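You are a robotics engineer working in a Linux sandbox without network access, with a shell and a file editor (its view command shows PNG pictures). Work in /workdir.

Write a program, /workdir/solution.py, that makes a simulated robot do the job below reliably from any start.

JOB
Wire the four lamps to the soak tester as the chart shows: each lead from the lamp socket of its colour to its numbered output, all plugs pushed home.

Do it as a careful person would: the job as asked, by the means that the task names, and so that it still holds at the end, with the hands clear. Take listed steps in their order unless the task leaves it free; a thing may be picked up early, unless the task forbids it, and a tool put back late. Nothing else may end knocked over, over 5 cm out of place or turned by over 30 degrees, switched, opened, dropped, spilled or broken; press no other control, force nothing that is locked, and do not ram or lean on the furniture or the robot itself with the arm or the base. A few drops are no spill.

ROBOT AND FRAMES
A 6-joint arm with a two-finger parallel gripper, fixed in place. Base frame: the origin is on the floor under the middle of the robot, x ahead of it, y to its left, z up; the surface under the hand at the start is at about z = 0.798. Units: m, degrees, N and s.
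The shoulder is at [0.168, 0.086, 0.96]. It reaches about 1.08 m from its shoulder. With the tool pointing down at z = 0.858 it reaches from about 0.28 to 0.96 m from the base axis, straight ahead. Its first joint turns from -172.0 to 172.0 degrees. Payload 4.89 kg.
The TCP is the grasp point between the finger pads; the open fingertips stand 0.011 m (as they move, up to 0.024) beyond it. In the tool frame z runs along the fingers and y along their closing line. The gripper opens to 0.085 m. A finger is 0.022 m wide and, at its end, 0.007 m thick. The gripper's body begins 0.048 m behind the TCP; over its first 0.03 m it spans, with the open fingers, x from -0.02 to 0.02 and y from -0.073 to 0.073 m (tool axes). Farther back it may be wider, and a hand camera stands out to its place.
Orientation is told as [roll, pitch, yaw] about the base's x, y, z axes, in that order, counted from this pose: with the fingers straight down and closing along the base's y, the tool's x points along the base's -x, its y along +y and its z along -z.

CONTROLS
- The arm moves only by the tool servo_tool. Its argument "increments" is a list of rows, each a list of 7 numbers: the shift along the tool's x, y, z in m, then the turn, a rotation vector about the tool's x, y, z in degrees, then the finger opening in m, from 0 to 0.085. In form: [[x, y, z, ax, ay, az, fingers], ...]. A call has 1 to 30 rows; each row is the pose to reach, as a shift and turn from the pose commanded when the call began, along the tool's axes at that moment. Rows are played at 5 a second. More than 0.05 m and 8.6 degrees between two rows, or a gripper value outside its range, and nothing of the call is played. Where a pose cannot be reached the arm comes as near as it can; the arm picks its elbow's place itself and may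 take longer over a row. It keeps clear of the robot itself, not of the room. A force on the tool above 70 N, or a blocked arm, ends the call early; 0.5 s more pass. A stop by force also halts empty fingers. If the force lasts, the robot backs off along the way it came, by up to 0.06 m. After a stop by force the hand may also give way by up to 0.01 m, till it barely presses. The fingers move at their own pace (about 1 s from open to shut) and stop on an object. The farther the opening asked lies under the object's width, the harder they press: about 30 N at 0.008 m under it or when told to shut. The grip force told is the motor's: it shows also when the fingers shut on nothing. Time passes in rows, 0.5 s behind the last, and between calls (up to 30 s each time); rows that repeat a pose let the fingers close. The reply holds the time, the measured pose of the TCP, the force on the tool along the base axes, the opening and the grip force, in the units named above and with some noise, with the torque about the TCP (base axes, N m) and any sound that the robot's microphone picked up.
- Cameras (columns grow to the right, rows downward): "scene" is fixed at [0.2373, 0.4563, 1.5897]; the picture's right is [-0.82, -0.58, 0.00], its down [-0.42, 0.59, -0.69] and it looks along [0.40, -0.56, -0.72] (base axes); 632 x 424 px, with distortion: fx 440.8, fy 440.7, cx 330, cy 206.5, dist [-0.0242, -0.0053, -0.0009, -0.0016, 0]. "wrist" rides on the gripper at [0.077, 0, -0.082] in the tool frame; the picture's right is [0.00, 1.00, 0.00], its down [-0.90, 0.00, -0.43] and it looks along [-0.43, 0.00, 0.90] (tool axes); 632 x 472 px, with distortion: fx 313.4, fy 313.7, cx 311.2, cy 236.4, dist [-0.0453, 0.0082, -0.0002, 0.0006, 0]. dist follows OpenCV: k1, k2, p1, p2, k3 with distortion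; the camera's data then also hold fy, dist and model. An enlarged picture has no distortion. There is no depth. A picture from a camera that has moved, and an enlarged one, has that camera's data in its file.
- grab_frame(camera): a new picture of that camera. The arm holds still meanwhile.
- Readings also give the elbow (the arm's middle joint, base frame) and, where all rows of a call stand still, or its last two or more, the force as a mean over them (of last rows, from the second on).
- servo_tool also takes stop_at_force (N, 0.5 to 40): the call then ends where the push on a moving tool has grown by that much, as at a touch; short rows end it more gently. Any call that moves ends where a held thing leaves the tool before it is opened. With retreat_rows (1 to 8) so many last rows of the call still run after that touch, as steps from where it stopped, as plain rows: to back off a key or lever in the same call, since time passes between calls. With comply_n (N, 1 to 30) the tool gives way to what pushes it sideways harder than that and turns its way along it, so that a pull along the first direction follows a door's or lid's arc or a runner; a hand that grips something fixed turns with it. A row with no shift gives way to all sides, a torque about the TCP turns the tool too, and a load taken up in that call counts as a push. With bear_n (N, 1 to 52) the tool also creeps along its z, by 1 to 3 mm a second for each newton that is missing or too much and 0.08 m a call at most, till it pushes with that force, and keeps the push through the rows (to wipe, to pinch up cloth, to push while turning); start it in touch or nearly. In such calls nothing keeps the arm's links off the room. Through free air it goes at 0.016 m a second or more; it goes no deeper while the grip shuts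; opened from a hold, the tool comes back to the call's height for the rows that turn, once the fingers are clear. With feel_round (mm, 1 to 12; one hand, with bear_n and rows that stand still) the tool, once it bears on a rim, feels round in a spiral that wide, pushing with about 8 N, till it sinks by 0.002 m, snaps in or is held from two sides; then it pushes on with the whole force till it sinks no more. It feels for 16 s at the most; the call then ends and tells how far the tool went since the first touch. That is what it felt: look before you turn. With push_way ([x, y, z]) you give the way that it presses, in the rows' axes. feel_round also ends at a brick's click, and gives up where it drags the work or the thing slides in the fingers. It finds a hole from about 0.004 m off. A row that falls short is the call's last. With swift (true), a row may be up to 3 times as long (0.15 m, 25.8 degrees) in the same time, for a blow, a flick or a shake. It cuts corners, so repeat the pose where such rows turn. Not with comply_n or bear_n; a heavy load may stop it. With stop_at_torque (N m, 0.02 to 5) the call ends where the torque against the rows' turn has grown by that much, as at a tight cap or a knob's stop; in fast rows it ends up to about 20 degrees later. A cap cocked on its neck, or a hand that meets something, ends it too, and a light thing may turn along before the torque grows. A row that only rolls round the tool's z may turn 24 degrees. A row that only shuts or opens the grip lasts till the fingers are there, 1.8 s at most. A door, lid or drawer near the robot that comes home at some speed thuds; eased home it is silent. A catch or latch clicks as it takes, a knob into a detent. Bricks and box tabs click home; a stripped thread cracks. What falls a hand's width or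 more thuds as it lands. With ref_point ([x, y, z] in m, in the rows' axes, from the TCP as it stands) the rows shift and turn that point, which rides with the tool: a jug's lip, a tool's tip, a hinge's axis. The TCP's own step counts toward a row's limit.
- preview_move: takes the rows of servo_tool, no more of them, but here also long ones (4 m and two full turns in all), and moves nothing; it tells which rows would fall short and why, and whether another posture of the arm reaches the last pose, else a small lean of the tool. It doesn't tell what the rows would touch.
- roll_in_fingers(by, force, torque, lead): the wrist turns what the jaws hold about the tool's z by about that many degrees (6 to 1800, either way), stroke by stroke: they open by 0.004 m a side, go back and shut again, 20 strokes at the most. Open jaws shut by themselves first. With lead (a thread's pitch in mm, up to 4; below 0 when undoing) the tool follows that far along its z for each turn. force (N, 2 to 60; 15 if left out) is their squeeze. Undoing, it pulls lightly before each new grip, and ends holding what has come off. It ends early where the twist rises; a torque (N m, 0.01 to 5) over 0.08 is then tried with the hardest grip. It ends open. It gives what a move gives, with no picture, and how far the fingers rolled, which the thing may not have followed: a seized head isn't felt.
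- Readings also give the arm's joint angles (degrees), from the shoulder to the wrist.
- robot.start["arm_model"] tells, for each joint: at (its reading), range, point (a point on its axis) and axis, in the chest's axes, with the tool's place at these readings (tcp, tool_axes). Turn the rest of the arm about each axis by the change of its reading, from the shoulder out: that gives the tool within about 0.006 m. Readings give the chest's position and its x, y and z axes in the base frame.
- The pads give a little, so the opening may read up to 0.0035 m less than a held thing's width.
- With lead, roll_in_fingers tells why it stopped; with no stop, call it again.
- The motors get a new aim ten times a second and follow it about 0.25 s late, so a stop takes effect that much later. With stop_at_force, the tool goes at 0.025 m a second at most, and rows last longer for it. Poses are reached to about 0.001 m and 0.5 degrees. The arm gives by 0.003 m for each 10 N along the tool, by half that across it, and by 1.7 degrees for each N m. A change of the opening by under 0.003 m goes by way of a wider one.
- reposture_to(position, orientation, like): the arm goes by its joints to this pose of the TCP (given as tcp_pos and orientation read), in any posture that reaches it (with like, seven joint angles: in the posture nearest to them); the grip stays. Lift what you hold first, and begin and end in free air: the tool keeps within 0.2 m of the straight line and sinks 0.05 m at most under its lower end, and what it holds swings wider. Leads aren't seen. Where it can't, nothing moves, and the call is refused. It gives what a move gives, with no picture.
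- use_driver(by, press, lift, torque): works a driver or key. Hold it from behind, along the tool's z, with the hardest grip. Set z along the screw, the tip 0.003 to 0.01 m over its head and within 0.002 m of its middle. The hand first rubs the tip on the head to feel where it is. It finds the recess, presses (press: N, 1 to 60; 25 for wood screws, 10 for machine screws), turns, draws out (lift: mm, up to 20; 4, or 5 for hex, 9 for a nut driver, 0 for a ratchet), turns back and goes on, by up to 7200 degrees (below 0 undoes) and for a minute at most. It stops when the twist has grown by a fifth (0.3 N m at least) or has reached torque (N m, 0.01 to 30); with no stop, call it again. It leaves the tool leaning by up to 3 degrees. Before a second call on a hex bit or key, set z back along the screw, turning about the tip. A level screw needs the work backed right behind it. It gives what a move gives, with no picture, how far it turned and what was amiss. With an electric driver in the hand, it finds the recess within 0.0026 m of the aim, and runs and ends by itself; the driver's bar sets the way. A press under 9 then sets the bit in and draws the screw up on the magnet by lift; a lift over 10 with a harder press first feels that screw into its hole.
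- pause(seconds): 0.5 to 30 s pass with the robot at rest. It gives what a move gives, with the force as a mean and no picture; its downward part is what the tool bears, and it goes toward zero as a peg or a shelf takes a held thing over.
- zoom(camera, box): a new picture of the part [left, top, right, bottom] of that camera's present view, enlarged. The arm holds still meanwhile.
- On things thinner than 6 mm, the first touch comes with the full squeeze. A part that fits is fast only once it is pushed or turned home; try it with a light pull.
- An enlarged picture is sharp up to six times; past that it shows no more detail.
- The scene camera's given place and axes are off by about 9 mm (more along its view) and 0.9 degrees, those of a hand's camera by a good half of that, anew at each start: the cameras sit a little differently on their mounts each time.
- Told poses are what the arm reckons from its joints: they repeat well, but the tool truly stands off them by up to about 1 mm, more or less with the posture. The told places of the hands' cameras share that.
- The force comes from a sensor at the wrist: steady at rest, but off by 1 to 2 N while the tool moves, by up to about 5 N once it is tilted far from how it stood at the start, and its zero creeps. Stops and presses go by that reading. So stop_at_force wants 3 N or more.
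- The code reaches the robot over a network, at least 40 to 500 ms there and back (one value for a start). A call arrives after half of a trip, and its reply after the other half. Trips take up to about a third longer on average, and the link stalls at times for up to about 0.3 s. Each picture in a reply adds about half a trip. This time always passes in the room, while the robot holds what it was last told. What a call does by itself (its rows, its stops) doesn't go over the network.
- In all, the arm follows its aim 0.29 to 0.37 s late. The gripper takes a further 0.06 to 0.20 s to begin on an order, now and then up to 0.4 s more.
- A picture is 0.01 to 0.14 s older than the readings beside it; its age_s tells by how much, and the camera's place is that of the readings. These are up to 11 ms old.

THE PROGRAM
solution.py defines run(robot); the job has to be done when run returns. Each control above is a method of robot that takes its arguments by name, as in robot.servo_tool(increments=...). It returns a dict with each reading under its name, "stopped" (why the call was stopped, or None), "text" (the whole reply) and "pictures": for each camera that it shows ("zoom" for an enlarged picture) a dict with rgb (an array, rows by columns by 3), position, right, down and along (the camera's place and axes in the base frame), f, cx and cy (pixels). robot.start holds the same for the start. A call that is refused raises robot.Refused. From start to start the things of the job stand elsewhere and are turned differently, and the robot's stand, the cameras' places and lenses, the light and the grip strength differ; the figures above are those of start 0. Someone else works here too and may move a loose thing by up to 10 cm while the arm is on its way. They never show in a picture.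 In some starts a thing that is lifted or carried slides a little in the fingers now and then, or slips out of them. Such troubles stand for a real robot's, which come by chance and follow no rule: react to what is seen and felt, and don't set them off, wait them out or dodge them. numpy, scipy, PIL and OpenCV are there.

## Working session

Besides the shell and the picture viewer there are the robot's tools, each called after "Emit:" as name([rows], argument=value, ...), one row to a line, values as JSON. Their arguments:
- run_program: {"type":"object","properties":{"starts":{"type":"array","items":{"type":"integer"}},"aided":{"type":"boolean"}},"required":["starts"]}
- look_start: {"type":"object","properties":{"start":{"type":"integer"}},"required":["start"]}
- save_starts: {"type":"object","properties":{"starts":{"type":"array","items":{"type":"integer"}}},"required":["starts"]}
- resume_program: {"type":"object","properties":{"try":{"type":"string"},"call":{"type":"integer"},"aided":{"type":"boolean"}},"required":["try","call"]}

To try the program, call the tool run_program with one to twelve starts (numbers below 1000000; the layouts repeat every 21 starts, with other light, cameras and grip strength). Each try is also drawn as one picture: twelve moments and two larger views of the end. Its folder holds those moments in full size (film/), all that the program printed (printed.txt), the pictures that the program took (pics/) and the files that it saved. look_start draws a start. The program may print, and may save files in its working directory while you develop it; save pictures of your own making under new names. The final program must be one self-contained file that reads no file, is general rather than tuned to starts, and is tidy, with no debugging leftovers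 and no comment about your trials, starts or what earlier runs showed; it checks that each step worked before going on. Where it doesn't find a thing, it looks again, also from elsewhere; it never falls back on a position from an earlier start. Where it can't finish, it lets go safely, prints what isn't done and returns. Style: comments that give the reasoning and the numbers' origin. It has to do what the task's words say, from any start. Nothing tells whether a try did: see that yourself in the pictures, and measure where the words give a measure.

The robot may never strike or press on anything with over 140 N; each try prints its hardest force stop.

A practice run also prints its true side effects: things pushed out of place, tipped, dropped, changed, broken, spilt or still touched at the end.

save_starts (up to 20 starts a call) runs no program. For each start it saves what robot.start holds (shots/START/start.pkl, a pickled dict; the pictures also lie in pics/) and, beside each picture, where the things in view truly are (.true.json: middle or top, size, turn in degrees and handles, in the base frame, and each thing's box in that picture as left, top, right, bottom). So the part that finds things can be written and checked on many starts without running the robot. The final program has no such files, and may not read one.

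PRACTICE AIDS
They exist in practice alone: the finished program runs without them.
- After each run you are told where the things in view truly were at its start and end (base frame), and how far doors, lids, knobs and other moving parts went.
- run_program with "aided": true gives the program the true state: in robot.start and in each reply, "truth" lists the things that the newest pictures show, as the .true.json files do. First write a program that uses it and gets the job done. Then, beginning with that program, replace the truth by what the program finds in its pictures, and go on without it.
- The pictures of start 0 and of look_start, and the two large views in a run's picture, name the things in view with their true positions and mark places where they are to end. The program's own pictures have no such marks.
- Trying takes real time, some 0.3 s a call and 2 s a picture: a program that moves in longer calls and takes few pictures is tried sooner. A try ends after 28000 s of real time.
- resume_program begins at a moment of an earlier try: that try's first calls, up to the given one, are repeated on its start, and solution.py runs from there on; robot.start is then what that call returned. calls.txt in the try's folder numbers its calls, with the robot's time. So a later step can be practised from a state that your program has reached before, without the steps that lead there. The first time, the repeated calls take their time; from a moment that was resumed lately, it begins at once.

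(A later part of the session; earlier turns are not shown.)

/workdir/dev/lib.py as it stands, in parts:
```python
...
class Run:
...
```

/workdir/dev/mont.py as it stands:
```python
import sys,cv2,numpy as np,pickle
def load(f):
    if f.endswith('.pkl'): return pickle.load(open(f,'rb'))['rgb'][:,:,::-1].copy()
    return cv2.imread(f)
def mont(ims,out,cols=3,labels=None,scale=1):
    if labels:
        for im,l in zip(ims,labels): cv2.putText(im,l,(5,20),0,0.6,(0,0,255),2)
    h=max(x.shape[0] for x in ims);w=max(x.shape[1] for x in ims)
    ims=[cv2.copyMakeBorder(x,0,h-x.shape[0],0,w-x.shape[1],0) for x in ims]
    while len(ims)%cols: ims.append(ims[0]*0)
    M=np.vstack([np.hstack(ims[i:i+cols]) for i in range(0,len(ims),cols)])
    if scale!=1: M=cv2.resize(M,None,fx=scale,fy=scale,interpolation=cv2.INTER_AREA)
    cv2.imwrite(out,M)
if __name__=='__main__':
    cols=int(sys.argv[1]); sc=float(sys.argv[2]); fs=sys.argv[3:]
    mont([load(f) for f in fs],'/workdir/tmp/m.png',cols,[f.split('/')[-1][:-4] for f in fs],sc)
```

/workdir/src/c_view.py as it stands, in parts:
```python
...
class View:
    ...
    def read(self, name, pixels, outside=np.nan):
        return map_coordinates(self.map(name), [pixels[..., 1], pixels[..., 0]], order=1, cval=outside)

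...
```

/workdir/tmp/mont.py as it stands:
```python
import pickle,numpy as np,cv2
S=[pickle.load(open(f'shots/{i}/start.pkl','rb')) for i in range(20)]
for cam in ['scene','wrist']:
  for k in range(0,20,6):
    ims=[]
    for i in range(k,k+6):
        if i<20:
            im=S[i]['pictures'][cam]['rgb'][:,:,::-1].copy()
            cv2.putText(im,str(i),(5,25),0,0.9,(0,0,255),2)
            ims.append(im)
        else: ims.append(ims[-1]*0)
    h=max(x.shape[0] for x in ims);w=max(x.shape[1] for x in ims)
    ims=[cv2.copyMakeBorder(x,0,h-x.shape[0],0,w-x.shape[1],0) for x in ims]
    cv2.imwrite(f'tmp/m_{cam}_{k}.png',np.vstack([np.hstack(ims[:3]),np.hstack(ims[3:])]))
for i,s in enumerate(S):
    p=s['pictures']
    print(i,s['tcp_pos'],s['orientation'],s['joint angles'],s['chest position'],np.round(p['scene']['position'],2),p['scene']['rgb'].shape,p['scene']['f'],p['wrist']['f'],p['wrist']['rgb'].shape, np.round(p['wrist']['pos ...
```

Emit:
run_program(starts=[0,1,4,6], aided=true)

```text
start 0: the program ran to its end; ended at 128 s after 63 calls; force stops 0; side effects: sk orange lead0 a is still touched; picture: runs/010_start0/film.png
truly, at the start (base frame, m): orange test lead middle [0.624, 0.036, 0.743]; orange plug middle [0.477, 0.023, 0.747], turned -79.0 degrees; orange plug middle [0.77, 0.027, 0.747], turned -95.0 degrees; blue test lead middle [0.605, -0.558, 0.743]; blue plug middle [0.458, -0.551, 0.747], turned -93.0 degrees; orange test lead middle [0.532, 0.064, 0.743]; orange plug middle [0.388, 0.059, 0.747], turned -87.0 degrees; orange plug middle [0.676, 0.067, 0.747], turned -89.0 degrees; blue test lead middle [0.663, -0.628, 0.743]; blue plug middle [0.52, -0.609, 0.747], turned -97.0 degrees; blue plug middle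 [0.806, -0.644, 0.747], turned -95.0 degrees; orange test lead middle [0.54, 0.122, 0.743]; orange plug middle [0.394, 0.115, 0.747], turned -88.0 degrees; orange plug middle [0.687, 0.127, 0.747], turned -88.0 degrees; blue test lead middle [0.571, -0.627, 0.745]; blue plug middle [0.426, -0.644, 0.747], turned -88.0 degrees
truly, at the end (base frame, m): orange test lead middle [0.609, -0.285, 0.885]; orange plug middle [0.643, -0.229, 0.921], turned -141.0 degrees; orange plug middle [0.502, -0.326, 0.816], turned 124.0 degrees; blue test lead middle [0.605, -0.558, 0.743]; orange test lead middle [0.532, 0.064, 0.743]; orange plug middle [0.388, 0.059, 0.747], turned -87.0 degrees; orange plug middle [0.676, 0.067, 0.747], turned -89.0 degrees; blue test lead middle [0.663, -0.628, 0.743]; blue plug middle [0.806, -0.644, 0.747], turned -95.0 degrees; orange test lead middle [0.54, 0.122, 0.743]; orange plug middle [0.394, 0.115, 0.747], turned -88.0 degrees; orange plug middle [0.687, 0.127, 0.747], turned -88.0 degrees; blue test lead middle [0.571, -0.627, 0.745]; blue plug middle [0.426, -0.644, 0.747], turned -88.0 degrees; blue plug middle [0.707, -0.576, 0.747], turned -63.0 degrees; orange test lead middle [0.682, 0.195, 0.743]
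-0.221]
[53s c27 p13] < hanging [-0.    -0.059 -0.241]
[58s c29 p14] tipped held [-0.07   0.024  0.208] [(array([-0.078, -0.077,  0.026]), np.float64(98.91933609356386), 52)]
[62s c31 p15] final held [0.079 0.03  0.03 ] [(array([-0.077, -0.096,  0.019]), np.float64(3.919336093563844), 90)]
[62s c31 p15] target [-0.09  -0.085  0.018]
[64s c32 p15] ===== B C -0.095 0.085 -70
[69s c33 p15] < hoist 35
[69s c34 p16] hang held [-0.117  0.124  0.3  ] [(array([-0.082,  0.045,  0.082]), np.float64(113.91933609356386), 4)]
[69s c34 p16] true hang [ 0.035 -0.079 -0.217]
[69s c35 p17] < hanging [-0.007 -0.074 -0.211]
[74s c37 p18] tipped held [-0.075  0.021  0.209] [(array([-0.036,  0.073,  0.007]), np.float64(116.91933609356386), 34)]
[79s c39 p19] final held [0.079 0.03  0.031] [(array([-0.044,  0.087, -0.032]), np.float64(175.91933609356386), 58)]
[79s c39 p19] target [-0.095  0.085  0.018]
[81s c40 p19] ===== A -0.125 0.035 0
[85s c41 p19] < hoist 35
[85s c42 p20] hang held [-0.08   0.035  0.3  ] [(array([-0.073,  0.001,  0.095]), np.float64(77.91933609356384), 6)]
[85s c42 p20] true hang [ 0.008 -0.034 -0.205]
[90s c44 p21] tipped held [-0.039  0.052  0.208] [(array([-0.117,  0.031,  0.028]), np.float64(77.91933609356384), 44)]
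[94s c46 p22] final held [0.08  0.03  0.031] []
[94s c46 p22] target [-0.125  0.035  0.018]
[96s c47 p22] ===== B straight -0.135 0.035 10
[101s c48 p22] < hoist 35
[101s c49 p23] hang held [-0.157  0.074  0.3  ] [(array([-0.159,  0.042,  0.076]), np.float64(104.91933609356386), 6)]
[101s c49 p23] true hang [-0.002 -0.032 -0.224]
[101s c50 p24] < hanging [ 0.029 -0.052 -0.237]
[106s c52 p25] tipped held [-0.016  0.072  0.208] [(array([-0.102,  0.029,  0.024]), np.float64(113.91933609356386), 58)]
[110s c54 p26] final held [0.079 0.03  0.031] [(array([-0.095,  0.033,  0.019]), np.float64(146.91933609356386), 90)]
[110s c54 p26] target [-0.135  0.035  0.018]
[112s c55 p26] ===== B S -0.09 -0.085 50
[117s c56 p26] < hoist 35
[117s c57 p27] hang held [-0.113 -0.046  0.301] [(array([-0.1  , -0.086,  0.076]), np.float64(105.91933609356386), 3)]
[117s c57 p27] true hang [ 0.013 -0.04  -0.224]
[117s c58 p28] < hanging [-0.012 -0.033 -0.231]
[121s c60 p29] tipped held [-0.039  0.004  0.209] [(array([-0.095, -0.073,  0.024]), np.float64(97.91933609356386), 58)]
[126s c62 p30] final held [0.079 0.03  0.031] [(array([-0.091, -0.066,  0.019]), np.float64(178.91933609356386), 91)]
[126s c62 p30] target [-0.09  -0.085  0.018]
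[128s c63 p30] END real 208

start 1: the program ran to its end; ended at 126 s after 63 calls; force stops 0; side effects: sk orange lead0 a is still touched; picture: runs/010_start1/film.png
truly, at the start (base frame, m): orange test lead middle [0.6, 0.188, 0.743]; orange plug middle [0.453, 0.196, 0.747], turned -93.0 degrees; orange plug middle [0.746, 0.179, 0.747], turned -93.0 degrees; blue test lead middle [0.58, -0.406, 0.743]; blue plug middle [0.434, -0.402, 0.747], turned -91.0 degrees; blue plug middle [0.727, -0.408, 0.747], turned -91.0 degrees; orange test lead middle [0.716, 0.26, 0.743]; orange plug middle [0.573, 0.251, 0.747], turned -88.0 degrees; orange plug middle [0.859, 0.271, 0.747], turned -87.0 degrees; blue test lead middle [0.713, -0.445, 0.743]; blue plug middle [0.57, -0.443, 0.748], turned -93.0 degrees; blue plug middle [0.857, -0.436, 0.748], turned -84.0 degrees; orange test lead middle [0.624, 0.305, 0.744]; orange plug middle [0.49, 0.365, 0.747], turned -114.0 degrees; orange plug middle [0.755, 0.238, 0.748], turned -118.0 degrees; blue test lead middle [0.637, -0.472, 0.743]
truly, at the end (base frame, m): orange test lead middle [0.664, -0.141, 0.888]; orange plug middle [0.694, -0.08, 0.92], turned -140.0 degrees; orange plug middle [0.56, -0.179, 0.816], turned 113.0 degrees; blue test lead middle [0.58, -0.406, 0.743]; blue plug middle [0.434, -0.402, 0.747], turned -91.0 degrees; blue plug middle [0.727, -0.408, 0.747], turned -91.0 degrees; orange test lead middle [0.716, 0.26, 0.743]; orange plug middle [0.573, 0.251, 0.747], turned -88.0 degrees; blue test lead middle [0.713, -0.445, 0.743]; blue plug middle [0.57, -0.443, 0.748], turned -93.0 degrees; blue plug middle [0.857, -0.436, 0.748], turned -84.0 degrees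; orange test lead middle [0.624, 0.305, 0.744]; orange plug middle [0.49, 0.365, 0.747], turned -114.0 degrees; orange plug middle [0.755, 0.238, 0.748], turned -118.0 degrees; blue test lead middle [0.637, -0.472, 0.743]; blue plug middle [0.491, -0.486, 0.747], turned -84.0 degrees
14] tipped held [-0.099  0.033  0.209] [(array([-0.082, -0.075,  0.027]), np.float64(85.88274875801395), 48)]
[62s c31 p15] final held [0.08  0.03  0.031] [(array([-0.063, -0.08 ,  0.018]), np.float64(172.88274875801395), 90)]
[62s c31 p15] target [-0.09  -0.085  0.018]
[64s c32 p15] ===== B C -0.095 0.085 -70
[69s c33 p15] < hoist 35
[69s c34 p16] hang held [-0.118  0.124  0.3  ] [(array([-0.13,  0.08,  0.08]), np.float64(99.88274875801392), 10)]
[69s c34 p16] true hang [-0.013 -0.044 -0.221]
[69s c35 p17] < hanging [ 0.05  -0.033 -0.218]
[74s c37 p18] tipped held [-0.051  0.003  0.209] [(array([-0.061,  0.043,  0.024]), np.float64(107.88274875801395), 58)]
[78s c39 p19] final held [0.08  0.03  0.031] [(array([-0.029,  0.05 ,  0.006]), np.float64(117.88274875801395), 90)]
[78s c39 p19] target [-0.095  0.085  0.018]
[80s c40 p19] ===== A -0.125 0.035 0
[84s c41 p19] < hoist 35
[84s c42 p20] hang held [-0.08   0.035  0.3  ] [(array([-0.098, -0.012,  0.096]), np.float64(57.88274875801394), 1)]
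[84s c42 p20] true hang [-0.018 -0.047 -0.205]
[89s c44 p21] tipped held [-0.026  0.058  0.209] [(array([-0.102,  0.028,  0.029]), np.float64(55.88274875801394), 41)]
[93s c46 p22] final held [0.08  0.03  0.031] [(array([-0.087,  0.022,  0.019]), np.float64(137.88274875801395), 93)]
[93s c46 p22] target [-0.125  0.035  0.018]
[95s c47 p22] ===== B straight -0.135 0.035 10
[100s c48 p22] < hoist 35
[100s c49 p23] hang held [-0.157  0.074  0.301] [(array([-0.148,  0.023,  0.077]), np.float64(97.88274875801392), 1)]
[100s c49 p23] true hang [ 0.01  -0.051 -0.224]
[100s c50 p24] < hanging [ 0.023 -0.039 -0.216]
[104s c52 p25] tipped held [-0.022  0.081  0.209] [(array([-0.122,  0.049,  0.026]), np.float64(91.88274875801392), 54)]
[109s c54 p26] final held [0.08  0.029 0.031] [(array([-0.079,  0.037,  0.019]), np.float64(134.88274875801395), 91)]
[109s c54 p26] target [-0.135  0.035  0.018]
[111s c55 p26] ===== B S -0.09 -0.085 50
[115s c56 p26] < hoist 35
[115s c57 p27] hang held [-0.113 -0.046  0.3  ] [(array([-0.073, -0.1  ,  0.078]), np.float64(100.88274875801392), 8)]
[115s c57 p27] true hang [ 0.04  -0.054 -0.222]
[115s c58 p28] < hanging [ 0.023 -0.039 -0.216]
[120s c60 p29] tipped held [-0.052  0.011  0.209] [(array([-0.098, -0.075,  0.024]), np.float64(80.88274875801395), 58)]
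[124s c62 p30] final held [0.08  0.03  0.031] [(array([-0.083, -0.068,  0.019]), np.float64(174.88274875801395), 90)]
[124s c62 p30] target [-0.09  -0.085  0.018]
[126s c63 p30] END real 216

start 4: the program ran to its end; ended at 132 s after 63 calls; force stops 0; side effects: sk orange lead1 a is still touched; picture: runs/010_start4/film.png
truly, at the start (base frame, m): orange test lead middle [0.49, 0.128, 0.743]; orange plug middle [0.343, 0.128, 0.747], turned -89.0 degrees; orange plug middle [0.637, 0.13, 0.747], turned -87.0 degrees; blue test lead middle [0.578, -0.465, 0.743]; blue plug middle [0.432, -0.478, 0.747], turned -85.0 degrees; blue plug middle [0.725, -0.451, 0.747], turned -85.0 degrees; orange test lead middle [0.606, 0.139, 0.743]; orange plug middle [0.463, 0.151, 0.747], turned -94.0 degrees; orange plug middle [0.749, 0.127, 0.747], turned -95.0 degrees; blue test lead middle [0.495, -0.488, 0.743]; blue plug middle [0.352, -0.496, 0.747], turned -86.0 degrees; blue plug middle [0.639, -0.478, 0.747], turned -86.0 degrees; orange test lead middle [0.551, 0.193, 0.743]; orange plug middle [0.405, 0.213, 0.747], turned -98.0 degrees; orange plug middle [0.696, 0.172, 0.747], turned -98.0 degrees; blue test lead middle [0.55, -0.555, 0.743]
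truly, at the end (base frame, m): orange test lead middle [0.49, 0.128, 0.743]; orange plug middle [0.343, 0.129, 0.748], turned -90.0 degrees; blue test lead middle [0.578, -0.465, 0.743]; blue plug middle [0.432, -0.478, 0.747], turned -85.0 degrees; blue plug middle [0.725, -0.451, 0.747], turned -85.0 degrees; orange test lead middle [0.558, -0.189, 0.886]; orange plug middle [0.594, -0.129, 0.919], turned -140.0 degrees; orange plug middle [0.451, -0.229, 0.817], turned 123.0 degrees; blue test lead middle [0.495, -0.488, 0.743]; blue plug middle [0.352, -0.496, 0.747], turned -86.0 degrees; blue plug middle [0.639, -0.478, 0.747], turned -86.0 degrees; orange test lead middle [0.551, 0.193, 0.743]; orange plug middle [0.405, 0.213, 0.747], turned -98.0 degrees; orange plug middle [0.696, 0.172, 0.747], turned -98.0 degrees; blue test lead middle [0.55, -0.555, 0.743]; blue plug middle [0.403, -0.553, 0.747], turned -91.0 degrees
29 p14] tipped held [-0.078  0.025  0.208] [(array([-0.078, -0.081,  0.027]), np.float64(82.5549758549557), 50)]
[64s c31 p15] final held [0.08  0.03  0.031] [(array([-0.07 , -0.078,  0.019]), np.float64(175.5549758549557), 90)]
[64s c31 p15] target [-0.09  -0.085  0.018]
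[66s c32 p15] ===== B C -0.095 0.085 -70
[71s c33 p15] < hoist 35
[71s c34 p16] hang held [-0.118  0.124  0.3  ] [(array([-0.076,  0.093,  0.081]), np.float64(107.5549758549557), 10)]
[71s c34 p16] true hang [ 0.041 -0.032 -0.219]
[71s c35 p17] < hanging [ 0.023 -0.039 -0.216]
[76s c37 p18] tipped held [-0.078 -0.002  0.208] [(array([-0.07 ,  0.035,  0.024]), np.float64(100.55497585495573), 58)]
[81s c39 p19] final held [0.08  0.03  0.031] [(array([-0.034,  0.043,  0.006]), np.float64(108.5549758549557), 92)]
[81s c39 p19] target [-0.095  0.085  0.018]
[84s c40 p19] ===== A -0.125 0.035 0
[88s c41 p19] < hoist 35
[88s c42 p20] hang held [-0.081  0.035  0.3  ] [(array([-0.104, -0.021,  0.1  ]), np.float64(61.5549758549557), 2)]
[88s c42 p20] true hang [-0.023 -0.056 -0.201]
[93s c44 p21] tipped held [-0.023  0.063  0.209] [(array([-0.096,  0.044,  0.029]), np.float64(65.5549758549557), 40)]
[97s c46 p22] final held [0.08  0.03  0.031] [(array([-0.08 ,  0.039,  0.019]), np.float64(138.5549758549557), 90)]
[97s c46 p22] target [-0.125  0.035  0.018]
[100s c47 p22] ===== B straight -0.135 0.035 10
[104s c48 p22] < hoist 35
[104s c49 p23] hang held [-0.157  0.074  0.3  ] [(array([-0.143,  0.029,  0.074]), np.float64(104.5549758549557), 2)]
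[104s c49 p23] true hang [ 0.014 -0.045 -0.226]
[104s c50 p24] < hanging [ 0.006 -0.037 -0.222]
[109s c52 p25] tipped held [-0.024  0.078  0.208] [(array([-0.114,  0.038,  0.024]), np.float64(114.5549758549557), 58)]
[113s c54 p26] final held [0.08  0.03  0.031] [(array([-0.093,  0.035,  0.019]), np.float64(145.5549758549557), 90)]
[113s c54 p26] target [-0.135  0.035  0.018]
[116s c55 p26] ===== B S -0.09 -0.085 50
[120s c56 p26] < hoist 35
[120s c57 p27] hang held [-0.113 -0.046  0.3  ] [(array([-0.079, -0.094,  0.076]), np.float64(105.5549758549557), 7)]
[120s c57 p27] true hang [ 0.034 -0.049 -0.225]
[120s c58 p28] < hanging [-0.004 -0.037 -0.229]
[125s c60 p29] tipped held [-0.049  0.009  0.208] [(array([-0.1  , -0.074,  0.024]), np.float64(93.55497585495573), 58)]
[130s c62 p30] final held [0.08  0.03  0.031] [(array([-0.094, -0.068,  0.019]), np.float64(1.5549758549557005), 90)]
[130s c62 p30] target [-0.09  -0.085  0.018]
[132s c63 p30] END real 211

start 6: the program ran to its end; ended at 120 s after 63 calls; force stops 0; side effects: sk orange lead0 a is still touched; picture: runs/010_start6/film.png
truly, at the start (base frame, m): orange test lead middle [0.665, 0.234, 0.743]; orange plug middle [0.518, 0.23, 0.747], turned -89.0 degrees; orange plug middle [0.812, 0.237, 0.747], turned -89.0 degrees; blue test lead middle [0.676, -0.365, 0.743]; blue plug middle [0.53, -0.365, 0.747], turned -90.0 degrees; blue plug middle [0.823, -0.363, 0.747], turned -90.0 degrees; orange test lead middle [0.757, 0.269, 0.743]; orange plug middle [0.617, 0.3, 0.747], turned -102.0 degrees; orange plug middle [0.897, 0.238, 0.747], turned -103.0 degrees; blue test lead middle [0.692, -0.401, 0.743]; blue plug middle [0.548, -0.403, 0.747], turned -89.0 degrees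; blue plug middle [0.836, -0.397, 0.747], turned -89.0 degrees; orange test lead middle [0.662, 0.312, 0.743]; orange plug middle [0.516, 0.319, 0.747], turned -93.0 degrees; orange plug middle [0.809, 0.303, 0.747], turned -93.0 degrees; blue test lead middle [0.742, -0.466, 0.743]
truly, at the end (base frame, m): orange test lead middle [0.71, -0.097, 0.892]; orange plug middle [0.744, -0.029, 0.92], turned -142.0 degrees; orange plug middle [0.628, -0.176, 0.805], turned 154.0 degrees; blue test lead middle [0.676, -0.365, 0.743]; blue plug middle [0.53, -0.365, 0.747], turned -90.0 degrees; orange test lead middle [0.757, 0.269, 0.743]; orange plug middle [0.617, 0.3, 0.747], turned -102.0 degrees; orange plug middle [0.897, 0.238, 0.747], turned -103.0 degrees; blue test lead middle [0.692, -0.401, 0.743]; blue plug middle [0.548, -0.403, 0.747], turned -89.0 degrees; orange test lead middle [0.662, 0.312, 0.743]; orange plug middle [0.516, 0.319, 0.747], turned -93.0 degrees; orange plug middle [0.809, 0.303, 0.747], turned -93.0 degrees; blue test lead middle [0.742, -0.466, 0.743]; blue plug middle [0.596, -0.457, 0.747], turned -93.0 degrees; orange test lead middle [0.676, 0.407, 0.743]
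9 p14] tipped held [-0.059  0.015  0.208] [(array([-0.036, -0.051,  0.015]), np.float64(120.87795736433387), 45)]
[60s c31 p15] final held [0.08  0.03  0.031] [(array([-0.122, -0.01 , -0.032]), np.float64(27.87795736433388), 70)]
[60s c31 p15] target [-0.09  -0.085  0.018]
[62s c32 p15] ===== B C -0.095 0.085 -70
[66s c33 p15] < hoist 35
[66s c34 p16] hang held [-0.117  0.124  0.3  ] [(array([-0.142,  0.105,  0.084]), np.float64(103.8779573643339), 11)]
[66s c34 p16] true hang [-0.025 -0.018 -0.216]
[66s c35 p17] < hanging [-0.01  -0.039 -0.239]
[71s c37 p18] tipped held [-0.045 -0.01   0.209] [(array([-0.037, -0.041, -0.011]), np.float64(105.87795736433387), 4)]
[75s c39 p19] final held [0.08  0.03  0.031] [(array([-0.04 , -0.036, -0.026]), np.float64(178.87795736433387), 42)]
[75s c39 p19] target [-0.095  0.085  0.018]
[77s c40 p19] ===== A -0.125 0.035 0
[81s c41 p19] < hoist 35
[81s c42 p20] hang held [-0.08   0.035  0.3  ] [(array([-0.099, -0.005,  0.098]), np.float64(75.87795736433388), 1)]
[81s c42 p20] true hang [-0.019 -0.04  -0.203]
[85s c44 p21] tipped held [-0.026  0.054  0.208] [(array([-0.075,  0.03 ,  0.03 ]), np.float64(80.87795736433388), 39)]
[89s c46 p22] final held [0.08  0.03  0.031] [(array([-0.09 ,  0.042,  0.02 ]), np.float64(132.8779573643339), 93)]
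[89s c46 p22] target [-0.125  0.035  0.018]
[91s c47 p22] ===== B straight -0.135 0.035 10
[96s c48 p22] < hoist 35
[96s c49 p23] hang held [-0.157  0.074  0.3  ] [(array([-0.128,  0.031,  0.081]), np.float64(107.87795736433387), 6)]
[96s c49 p23] true hang [ 0.03  -0.042 -0.22 ]
[96s c50 p24] < hanging [ 0.036 -0.045 -0.219]
[100s c52 p25] tipped held [-0.032  0.077  0.208] [(array([-0.123,  0.033,  0.026]), np.float64(95.8779573643339), 54)]
[104s c54 p26] final held [0.08  0.03  0.031] [(array([-0.084,  0.028,  0.02 ]), np.float64(141.8779573643339), 90)]
[104s c54 p26] target [-0.135  0.035  0.018]
[106s c55 p26] ===== B S -0.09 -0.085 50
[111s c56 p26] < hoist 35
[111s c57 p27] hang held [-0.113 -0.046  0.3  ] [(array([-0.067, -0.083,  0.082]), np.float64(108.87795736433387), 11)]
[111s c57 p27] true hang [ 0.046 -0.037 -0.219]
[111s c58 p28] < hanging [ 0.041 -0.041 -0.236]
[114s c60 p29] tipped held [-0.055  0.002  0.209] [(array([-0.077, -0.065,  0.025]), np.float64(110.87795736433387), 58)]
[119s c62 p30] final held [0.08  0.03  0.031] [(array([-0.066, -0.12 ,  0.01 ]), np.float64(21.87795736433388), 86)]
[119s c62 p30] target [-0.09  -0.085  0.018]
[120s c63 p30] END real 205
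```

```bash
cd /workdir; for d in runs/010*; do echo $d; cat $d/printed.txt; done
```

```text
runs/010_start0
[12s c7 p4] CAL [0.5945, -0.25904, 0.79458, 0.08066] [0.00018, 0.00189, -0.00241, 0.2843, -0.62141, -0.78673] [1.018176555633545, 1.0064325332641602, 0.9744448661804199]
[15s c9 p5] CHART {10: 0, 8: 1, 9: 2, 12: 3, 11: 4, 14: 5, 15: 6, 13: 7} [ 0.176  0.018 -0.056] -7.5489
[19s c11 p6] > pick Grip(c=[-0.118  0.283 -0.049] pin=[-0.982 -0.19   0.   ] cost=0.0 held=[-2.788  0.    22.658] 42) orange 11
[26s c14 p7] > take Grip(c=[-0.119  0.284 -0.049] pin=[-0.982 -0.187  0.   ] cost=0.0 held=[-2.788 -0.    22.658] 42)
[30s c16 p7] h [ 0.5   -0.866  0.   ]
[30s c16 p7] ===== B straight -0.125 0.035 0
[36s c17 p7] < hoist 35
[36s c18 p8] hang held [-0.148  0.074  0.3  ] [(array([-0.132, -0.035,  0.092]), np.float64(107.91933609356386), 10)]
[36s c18 p8] true hang [ 0.016 -0.109 -0.207]
[36s c19 p9] < hanging [ 0.054 -0.061 -0.226]
[42s c21 p10] tipped held [-0.043  0.089  0.209] [(array([-0.053,  0.033,  0.025]), np.float64(139.91933609356386), 57)]
[46s c23 p11] final held [0.079 0.03  0.03 ] [(array([-0.031,  0.026,  0.007]), np.float64(2.9193360935638566), 100)]
[46s c23 p11] target [-0.125  0.035  0.018]
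[48s c24 p11] ===== B S -0.09 -0.085 75
[53s c25 p11] < hoist 35
[53s c26 p12] hang held [-0.113 -0.046  0.3  ] [(array([-0.107, -0.089,  0.079]), np.float64(112.91933609356386), 8)]
[53s c26 p12] true hang [ 0.006 -0.043 -0.221]
[53s c27 p13] < hanging [-0.    -0.059 -0.241]
[58s c29 p14] tipped held [-0.07   0.024  0.208] [(array([-0.078, -0.077,  0.026]), np.float64(98.91933609356386), 52)]
[62s c31 p15] final held [0.079 0.03  0.03 ] [(array([-0.077, -0.096,  0.019]), np.float64(3.919336093563844), 90)]
[62s c31 p15] target [-0.09  -0.085  0.018]
[64s c32 p15] ===== B C -0.095 0.085 -70
[69s c33 p15] < hoist 35
[69s c34 p16] hang held [-0.117  0.124  0.3  ] [(array([-0.082,  0.045,  0.082]), np.float64(113.91933609356386), 4)]
[69s c34 p16] true hang [ 0.035 -0.079 -0.217]
[69s c35 p17] < hanging [-0.007 -0.074 -0.211]
[74s c37 p18] tipped held [-0.075  0.021  0.209] [(array([-0.036,  0.073,  0.007]), np.float64(116.91933609356386), 34)]
[79s c39 p19] final held [0.079 0.03  0.031] [(array([-0.044,  0.087, -0.032]), np.float64(175.91933609356386), 58)]
[79s c39 p19] target [-0.095  0.085  0.018]
[81s c40 p19] ===== A -0.125 0.035 0
[85s c41 p19] < hoist 35
[85s c42 p20] hang held [-0.08   0.035  0.3  ] [(array([-0.073,  0.001,  0.095]), np.float64(77.91933609356384), 6)]
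[85s c42 p20] true hang [ 0.008 -0.034 -0.205]
[90s c44 p21] tipped held [-0.039  0.052  0.208] [(array([-0.117,  0.031,  0.028]), np.float64(77.91933609356384), 44)]
[94s c46 p22] final held [0.08  0.03  0.031] []
[94s c46 p22] target [-0.125  0.035  0.018]
[96s c47 p22] ===== B straight -0.135 0.035 10
[101s c48 p22] < hoist 35
[101s c49 p23] hang held [-0.157  0.074  0.3  ] [(array([-0.159,  0.042,  0.076]), np.float64(104.91933609356386), 6)]
[101s c49 p23] true hang [-0.002 -0.032 -0.224]
[101s c50 p24] < hanging [ 0.029 -0.052 -0.237]
[106s c52 p25] tipped held [-0.016  0.072  0.208] [(array([-0.102,  0.029,  0.024]), np.float64(113.91933609356386), 58)]
[110s c54 p26] final held [0.079 0.03  0.031] [(array([-0.095,  0.033,  0.019]), np.float64(146.91933609356386), 90)]
[110s c54 p26] target [-0.135  0.035  0.018]
[112s c55 p26] ===== B S -0.09 -0.085 50
[117s c56 p26] < hoist 35
[117s c57 p27] hang held [-0.113 -0.046  0.301] [(array([-0.1  , -0.086,  0.076]), np.float64(105.91933609356386), 3)]
[117s c57 p27] true hang [ 0.013 -0.04  -0.224]
[117s c58 p28] < hanging [-0.012 -0.033 -0.231]
[121s c60 p29] tipped held [-0.039  0.004  0.209] [(array([-0.095, -0.073,  0.024]), np.float64(97.91933609356386), 58)]
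[126s c62 p30] final held [0.079 0.03  0.031] [(array([-0.091, -0.066,  0.019]), np.float64(178.91933609356386), 91)]
[126s c62 p30] target [-0.09  -0.085  0.018]
[128s c63 p30] END real 208
runs/010_start1
[12s c7 p4] CAL [0.64456, -0.10969, 0.79535, 0.11725] [-0.0028, 0.0003, -0.0013, -0.36523, -0.19537, 0.16119] [1.0302791595458984, 1.0108652114868164, 0.9590225219726562]
[14s c9 p5] CHART {10: 0, 8: 1, 9: 2, 12: 3, 11: 4, 14: 5, 15: 6, 13: 7} [ 0.222  0.116 -0.056] -5.1538
[18s c11 p6] > pick Grip(c=[-0.193  0.306 -0.049] pin=[-0.999  0.054  0.   ] cost=0.0 held=[-2.788  0.    22.658] 42) orange 11
[25s c14 p7] > take Grip(c=[-0.191  0.306 -0.049] pin=[-0.998  0.058  0.   ] cost=0.0 held=[-2.788  0.    22.658] 42)
[29s c16 p7] h [ 0.5   -0.866  0.   ]
[29s c16 p7] ===== B straight -0.125 0.035 0
[36s c17 p7] < hoist 35
[36s c18 p8] hang held [-0.148  0.074  0.3  ] [(array([-0.103, -0.03 ,  0.092]), np.float64(108.88274875801395), 9)]
[36s c18 p8] true hang [ 0.045 -0.104 -0.209]
[36s c19 p9] < hanging [ 0.023 -0.039 -0.216]
[42s c21 p10] tipped held [-0.057  0.087  0.208] [(array([-0.099,  0.045,  0.025]), np.float64(125.88274875801395), 57)]
[46s c23 p11] final held [0.08  0.03  0.031] [(array([-0.062,  0.026,  0.019]), np.float64(132.88274875801395), 90)]
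[46s c23 p11] target [-0.125  0.035  0.018]
[48s c24 p11] ===== B S -0.09 -0.085 75
[53s c25 p11] < hoist 35
[53s c26 p12] hang held [-0.112 -0.046  0.3  ] [(array([-0.047, -0.108,  0.085]), np.float64(109.88274875801395), 11)]
[53s c26 p12] true hang [ 0.065 -0.062 -0.215]
[53s c27 p13] < hanging [ 0.03  -0.043 -0.209]
[58s c29 p14] tipped held [-0.099  0.033  0.209] [(array([-0.082, -0.075,  0.027]), np.float64(85.88274875801395), 48)]
[62s c31 p15] final held [0.08  0.03  0.031] [(array([-0.063, -0.08 ,  0.018]), np.float64(172.88274875801395), 90)]
[62s c31 p15] target [-0.09  -0.085  0.018]
[64s c32 p15] ===== B C -0.095 0.085 -70
[69s c33 p15] < hoist 35
[69s c34 p16] hang held [-0.118  0.124  0.3  ] [(array([-0.13,  0.08,  0.08]), np.float64(99.88274875801392), 10)]
[69s c34 p16] true hang [-0.013 -0.044 -0.221]
[69s c35 p17] < hanging [ 0.05  -0.033 -0.218]
[74s c37 p18] tipped held [-0.051  0.003  0.209] [(array([-0.061,  0.043,  0.024]), np.float64(107.88274875801395), 58)]
[78s c39 p19] final held [0.08  0.03  0.031] [(array([-0.029,  0.05 ,  0.006]), np.float64(117.88274875801395), 90)]
[78s c39 p19] target [-0.095  0.085  0.018]
[80s c40 p19] ===== A -0.125 0.035 0
[84s c41 p19] < hoist 35
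[84s c42 p20] hang held [-0.08   0.035  0.3  ] [(array([-0.098, -0.012,  0.096]), np.float64(57.88274875801394), 1)]
[84s c42 p20] true hang [-0.018 -0.047 -0.205]
[89s c44 p21] tipped held [-0.026  0.058  0.209] [(array([-0.102,  0.028,  0.029]), np.float64(55.88274875801394), 41)]
[93s c46 p22] final held [0.08  0.03  0.031] [(array([-0.087,  0.022,  0.019]), np.float64(137.88274875801395), 93)]
[93s c46 p22] target [-0.125  0.035  0.018]
[95s c47 p22] ===== B straight -0.135 0.035 10
[100s c48 p22] < hoist 35
[100s c49 p23] hang held [-0.157  0.074  0.301] [(array([-0.148,  0.023,  0.077]), np.float64(97.88274875801392), 1)]
[100s c49 p23] true hang [ 0.01  -0.051 -0.224]
[100s c50 p24] < hanging [ 0.023 -0.039 -0.216]
[104s c52 p25] tipped held [-0.022  0.081  0.209] [(array([-0.122,  0.049,  0.026]), np.float64(91.88274875801392), 54)]
[109s c54 p26] final held [0.08  0.029 0.031] [(array([-0.079,  0.037,  0.019]), np.float64(134.88274875801395), 91)]
[109s c54 p26] target [-0.135  0.035  0.018]
[111s c55 p26] ===== B S -0.09 -0.085 50
[115s c56 p26] < hoist 35
[115s c57 p27] hang held [-0.113 -0.046  0.3  ] [(array([-0.073, -0.1  ,  0.078]), np.float64(100.88274875801392), 8)]
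[115s c57 p27] true hang [ 0.04  -0.054 -0.222]
[115s c58 p28] < hanging [ 0.023 -0.039 -0.216]
[120s c60 p29] tipped held [-0.052  0.011  0.209] [(array([-0.098, -0.075,  0.024]), np.float64(80.88274875801395), 58)]
[124s c62 p30] final held [0.08  0.03  0.031] [(array([-0.083, -0.068,  0.019]), np.float64(174.88274875801395), 90)]
[124s c62 p30] target [-0.09  -0.085  0.018]
[126s c63 p30] END real 216
runs/010_start4
[13s c7 p4] CAL [0.54504, -0.15916, 0.79542, 0.44502] [-0.00085, 0.00248, 0.00139, -0.65945, -0.16041, -0.44377] [1.0698003768920898, 1.0112614631652832, 0.9190062284469604]
[16s c9 p5] CHART {10: 0, 8: 1, 9: 2, 12: 3, 11: 4, 14: 5, 15: 6, 13: 7} [ 0.216 -0.004 -0.056] -7.3987
[21s c11 p6] > pick Grip(c=[-0.08   0.312 -0.049] pin=[-0.998  0.065  0.   ] cost=0.0 held=[-2.788 -0.    22.658] 42) orange 11
[28s c14 p7] > take Grip(c=[-0.08   0.312 -0.049] pin=[-0.998  0.07   0.   ] cost=0.0 held=[-2.788 -0.    22.658] 42)
[32s c16 p7] h [ 0.5   -0.866  0.   ]
[32s c16 p7] ===== B straight -0.125 0.035 0
[39s c17 p7] < hoist 35
[39s c18 p8] hang held [-0.148  0.075  0.3  ] [(array([-0.125,  0.031,  0.086]), np.float64(114.5549758549557), 7)]
[39s c18 p8] true hang [ 0.023 -0.044 -0.214]
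[39s c19 p9] < hanging [ 0.001 -0.075 -0.217]
[43s c21 p10] tipped held [-0.046  0.057  0.208] [(array([-0.084,  0.014,  0.026]), np.float64(122.5549758549557), 51)]
[48s c23 p11] final held [0.08 0.03 0.03] [(array([-0.069,  0.002,  0.01 ]), np.float64(141.5549758549557), 93)]
[48s c23 p11] target [-0.125  0.035  0.018]
[50s c24 p11] ===== B S -0.09 -0.085 75
[55s c25 p11] < hoist 35
[55s c26 p12] hang held [-0.113 -0.046  0.3  ] [(array([-0.09 , -0.091,  0.082]), np.float64(106.5549758549557), 5)]
[55s c26 p12] true hang [ 0.023 -0.045 -0.219]
[55s c27 p13] < hanging [ 0.017 -0.048 -0.191]
[59s c29 p14] tipped held [-0.078  0.025  0.208] [(array([-0.078, -0.081,  0.027]), np.float64(82.5549758549557), 50)]
[64s c31 p15] final held [0.08  0.03  0.031] [(array([-0.07 , -0.078,  0.019]), np.float64(175.5549758549557), 90)]
[64s c31 p15] target [-0.09  -0.085  0.018]
[66s c32 p15] ===== B C -0.095 0.085 -70
[71s c33 p15] < hoist 35
[71s c34 p16] hang held [-0.118  0.124  0.3  ] [(array([-0.076,  0.093,  0.081]), np.float64(107.5549758549557), 10)]
[71s c34 p16] true hang [ 0.041 -0.032 -0.219]
[71s c35 p17] < hanging [ 0.023 -0.039 -0.216]
[76s c37 p18] tipped held [-0.078 -0.002  0.208] [(array([-0.07 ,  0.035,  0.024]), np.float64(100.55497585495573), 58)]
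[81s c39 p19] final held [0.08  0.03  0.031] [(array([-0.034,  0.043,  0.006]), np.float64(108.5549758549557), 92)]
[81s c39 p19] target [-0.095  0.085  0.018]
[84s c40 p19] ===== A -0.125 0.035 0
[88s c41 p19] < hoist 35
[88s c42 p20] hang held [-0.081  0.035  0.3  ] [(array([-0.104, -0.021,  0.1  ]), np.float64(61.5549758549557), 2)]
[88s c42 p20] true hang [-0.023 -0.056 -0.201]
[93s c44 p21] tipped held [-0.023  0.063  0.209] [(array([-0.096,  0.044,  0.029]), np.float64(65.5549758549557), 40)]
[97s c46 p22] final held [0.08  0.03  0.031] [(array([-0.08 ,  0.039,  0.019]), np.float64(138.5549758549557), 90)]
[97s c46 p22] target [-0.125  0.035  0.018]
[100s c47 p22] ===== B straight -0.135 0.035 10
[104s c48 p22] < hoist 35
[104s c49 p23] hang held [-0.157  0.074  0.3  ] [(array([-0.143,  0.029,  0.074]), np.float64(104.5549758549557), 2)]
[104s c49 p23] true hang [ 0.014 -0.045 -0.226]
[104s c50 p24] < hanging [ 0.006 -0.037 -0.222]
[109s c52 p25] tipped held [-0.024  0.078  0.208] [(array([-0.114,  0.038,  0.024]), np.float64(114.5549758549557), 58)]
[113s c54 p26] final held [0.08  0.03  0.031] [(array([-0.093,  0.035,  0.019]), np.float64(145.5549758549557), 90)]
[113s c54 p26] target [-0.135  0.035  0.018]
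[116s c55 p26] ===== B S -0.09 -0.085 50
[120s c56 p26] < hoist 35
[120s c57 p27] hang held [-0.113 -0.046  0.3  ] [(array([-0.079, -0.094,  0.076]), np.float64(105.5549758549557), 7)]
[120s c57 p27] true hang [ 0.034 -0.049 -0.225]
[120s c58 p28] < hanging [-0.004 -0.037 -0.229]
[125s c60 p29] tipped held [-0.049  0.009  0.208] [(array([-0.1  , -0.074,  0.024]), np.float64(93.55497585495573), 58)]
[130s c62 p30] final held [0.08  0.03  0.031] [(array([-0.094, -0.068,  0.019]), np.float64(1.5549758549557005), 90)]
[130s c62 p30] target [-0.09  -0.085  0.018]
[132s c63 p30] END real 211
runs/010_start6
[12s c7 p4] CAL [0.69368, -0.05906, 0.79441, 0.12204] [-0.0017, 0.00371, 0.00379, -0.17587, 0.40263, -0.0691] [0.9961040019989014, 1.0093921422958374, 1.000422716140747]
[14s c9 p5] CHART {10: 0, 8: 1, 9: 2, 12: 3, 11: 4, 14: 5, 15: 6, 13: 7} [ 0.229  0.006 -0.056] 5.4456
[18s c11 p6] > pick Grip(c=[-0.178  0.29  -0.049] pin=[-1.    -0.029  0.   ] cost=1.0 held=[-1.732  0.    22.895] 48) orange 11
[25s c14 p7] > take Grip(c=[-0.176  0.29  -0.049] pin=[-1.    -0.024  0.   ] cost=1.0 held=[-1.732  0.    22.895] 48)
[28s c16 p7] h [ 0.5   -0.866  0.   ]
[28s c16 p7] ===== B straight -0.125 0.035 0
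[35s c17 p7] < hoist 35
[35s c18 p8] hang held [-0.148  0.074  0.3  ] [(array([-0.099, -0.02 ,  0.091]), np.float64(112.87795736433387), 7)]
[35s c18 p8] true hang [ 0.049 -0.094 -0.209]
[35s c19 p9] < hanging [ 0.023 -0.039 -0.216]
[40s c21 p10] tipped held [-0.059  0.082  0.208] [(array([-0.088,  0.108,  0.019]), np.float64(109.87795736433387), 45)]
[45s c23 p11] final held [0.08  0.03  0.031] [(array([-0.074,  0.114,  0.011]), np.float64(108.87795736433387), 55)]
[45s c23 p11] target [-0.125  0.035  0.018]
[47s c24 p11] ===== B S -0.09 -0.085 75
[51s c25 p11] < hoist 35
[51s c26 p12] hang held [-0.113 -0.046  0.3  ] [(array([-0.129, -0.072,  0.082]), np.float64(104.87795736433387), 8)]
[51s c26 p12] true hang [-0.016 -0.026 -0.218]
[51s c27 p13] < hanging [-0.022 -0.077 -0.236]
[56s c29 p14] tipped held [-0.059  0.015  0.208] [(array([-0.036, -0.051,  0.015]), np.float64(120.87795736433387), 45)]
[60s c31 p15] final held [0.08  0.03  0.031] [(array([-0.122, -0.01 , -0.032]), np.float64(27.87795736433388), 70)]
[60s c31 p15] target [-0.09  -0.085  0.018]
[62s c32 p15] ===== B C -0.095 0.085 -70
[66s c33 p15] < hoist 35
[66s c34 p16] hang held [-0.117  0.124  0.3  ] [(array([-0.142,  0.105,  0.084]), np.float64(103.8779573643339), 11)]
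[66s c34 p16] true hang [-0.025 -0.018 -0.216]
[66s c35 p17] < hanging [-0.01  -0.039 -0.239]
[71s c37 p18] tipped held [-0.045 -0.01   0.209] [(array([-0.037, -0.041, -0.011]), np.float64(105.87795736433387), 4)]
[75s c39 p19] final held [0.08  0.03  0.031] [(array([-0.04 , -0.036, -0.026]), np.float64(178.87795736433387), 42)]
[75s c39 p19] target [-0.095  0.085  0.018]
[77s c40 p19] ===== A -0.125 0.035 0
[81s c41 p19] < hoist 35
[81s c42 p20] hang held [-0.08   0.035  0.3  ] [(array([-0.099, -0.005,  0.098]), np.float64(75.87795736433388), 1)]
[81s c42 p20] true hang [-0.019 -0.04  -0.203]
[85s c44 p21] tipped held [-0.026  0.054  0.208] [(array([-0.075,  0.03 ,  0.03 ]), np.float64(80.87795736433388), 39)]
[89s c46 p22] final held [0.08  0.03  0.031] [(array([-0.09 ,  0.042,  0.02 ]), np.float64(132.8779573643339), 93)]
[89s c46 p22] target [-0.125  0.035  0.018]
[91s c47 p22] ===== B straight -0.135 0.035 10
[96s c48 p22] < hoist 35
[96s c49 p23] hang held [-0.157  0.074  0.3  ] [(array([-0.128,  0.031,  0.081]), np.float64(107.87795736433387), 6)]
[96s c49 p23] true hang [ 0.03  -0.042 -0.22 ]
[96s c50 p24] < hanging [ 0.036 -0.045 -0.219]
[100s c52 p25] tipped held [-0.032  0.077  0.208] [(array([-0.123,  0.033,  0.026]), np.float64(95.8779573643339), 54)]
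[104s c54 p26] final held [0.08  0.03  0.031] [(array([-0.084,  0.028,  0.02 ]), np.float64(141.8779573643339), 90)]
[104s c54 p26] target [-0.135  0.035  0.018]
[106s c55 p26] ===== B S -0.09 -0.085 50
[111s c56 p26] < hoist 35
[111s c57 p27] hang held [-0.113 -0.046  0.3  ] [(array([-0.067, -0.083,  0.082]), np.float64(108.87795736433387), 11)]
[111s c57 p27] true hang [ 0.046 -0.037 -0.219]
[111s c58 p28] < hanging [ 0.041 -0.041 -0.236]
[114s c60 p29] tipped held [-0.055  0.002  0.209] [(array([-0.077, -0.065,  0.025]), np.float64(110.87795736433387), 58)]
[119s c62 p30] final held [0.08  0.03  0.031] [(array([-0.066, -0.12 ,  0.01 ]), np.float64(21.87795736433388), 86)]
[119s c62 p30] target [-0.09  -0.085  0.018]
[120s c63 p30] END real 205
```

```bash
cd /workdir; cat > tmp/t7.py <<'EOF'
exec(open('dev/lib.py').read())
R=Run('010_start4'); ns=[12,14,15,16,18,19,20,21,22,23,25,26]
mont([cv2.imread(R.files[n-1]) for n in ns],'tmp/m.png',3,[str(n) for n in ns])
EOF
python3 tmp/t7.py
```

```text
(no output)
```

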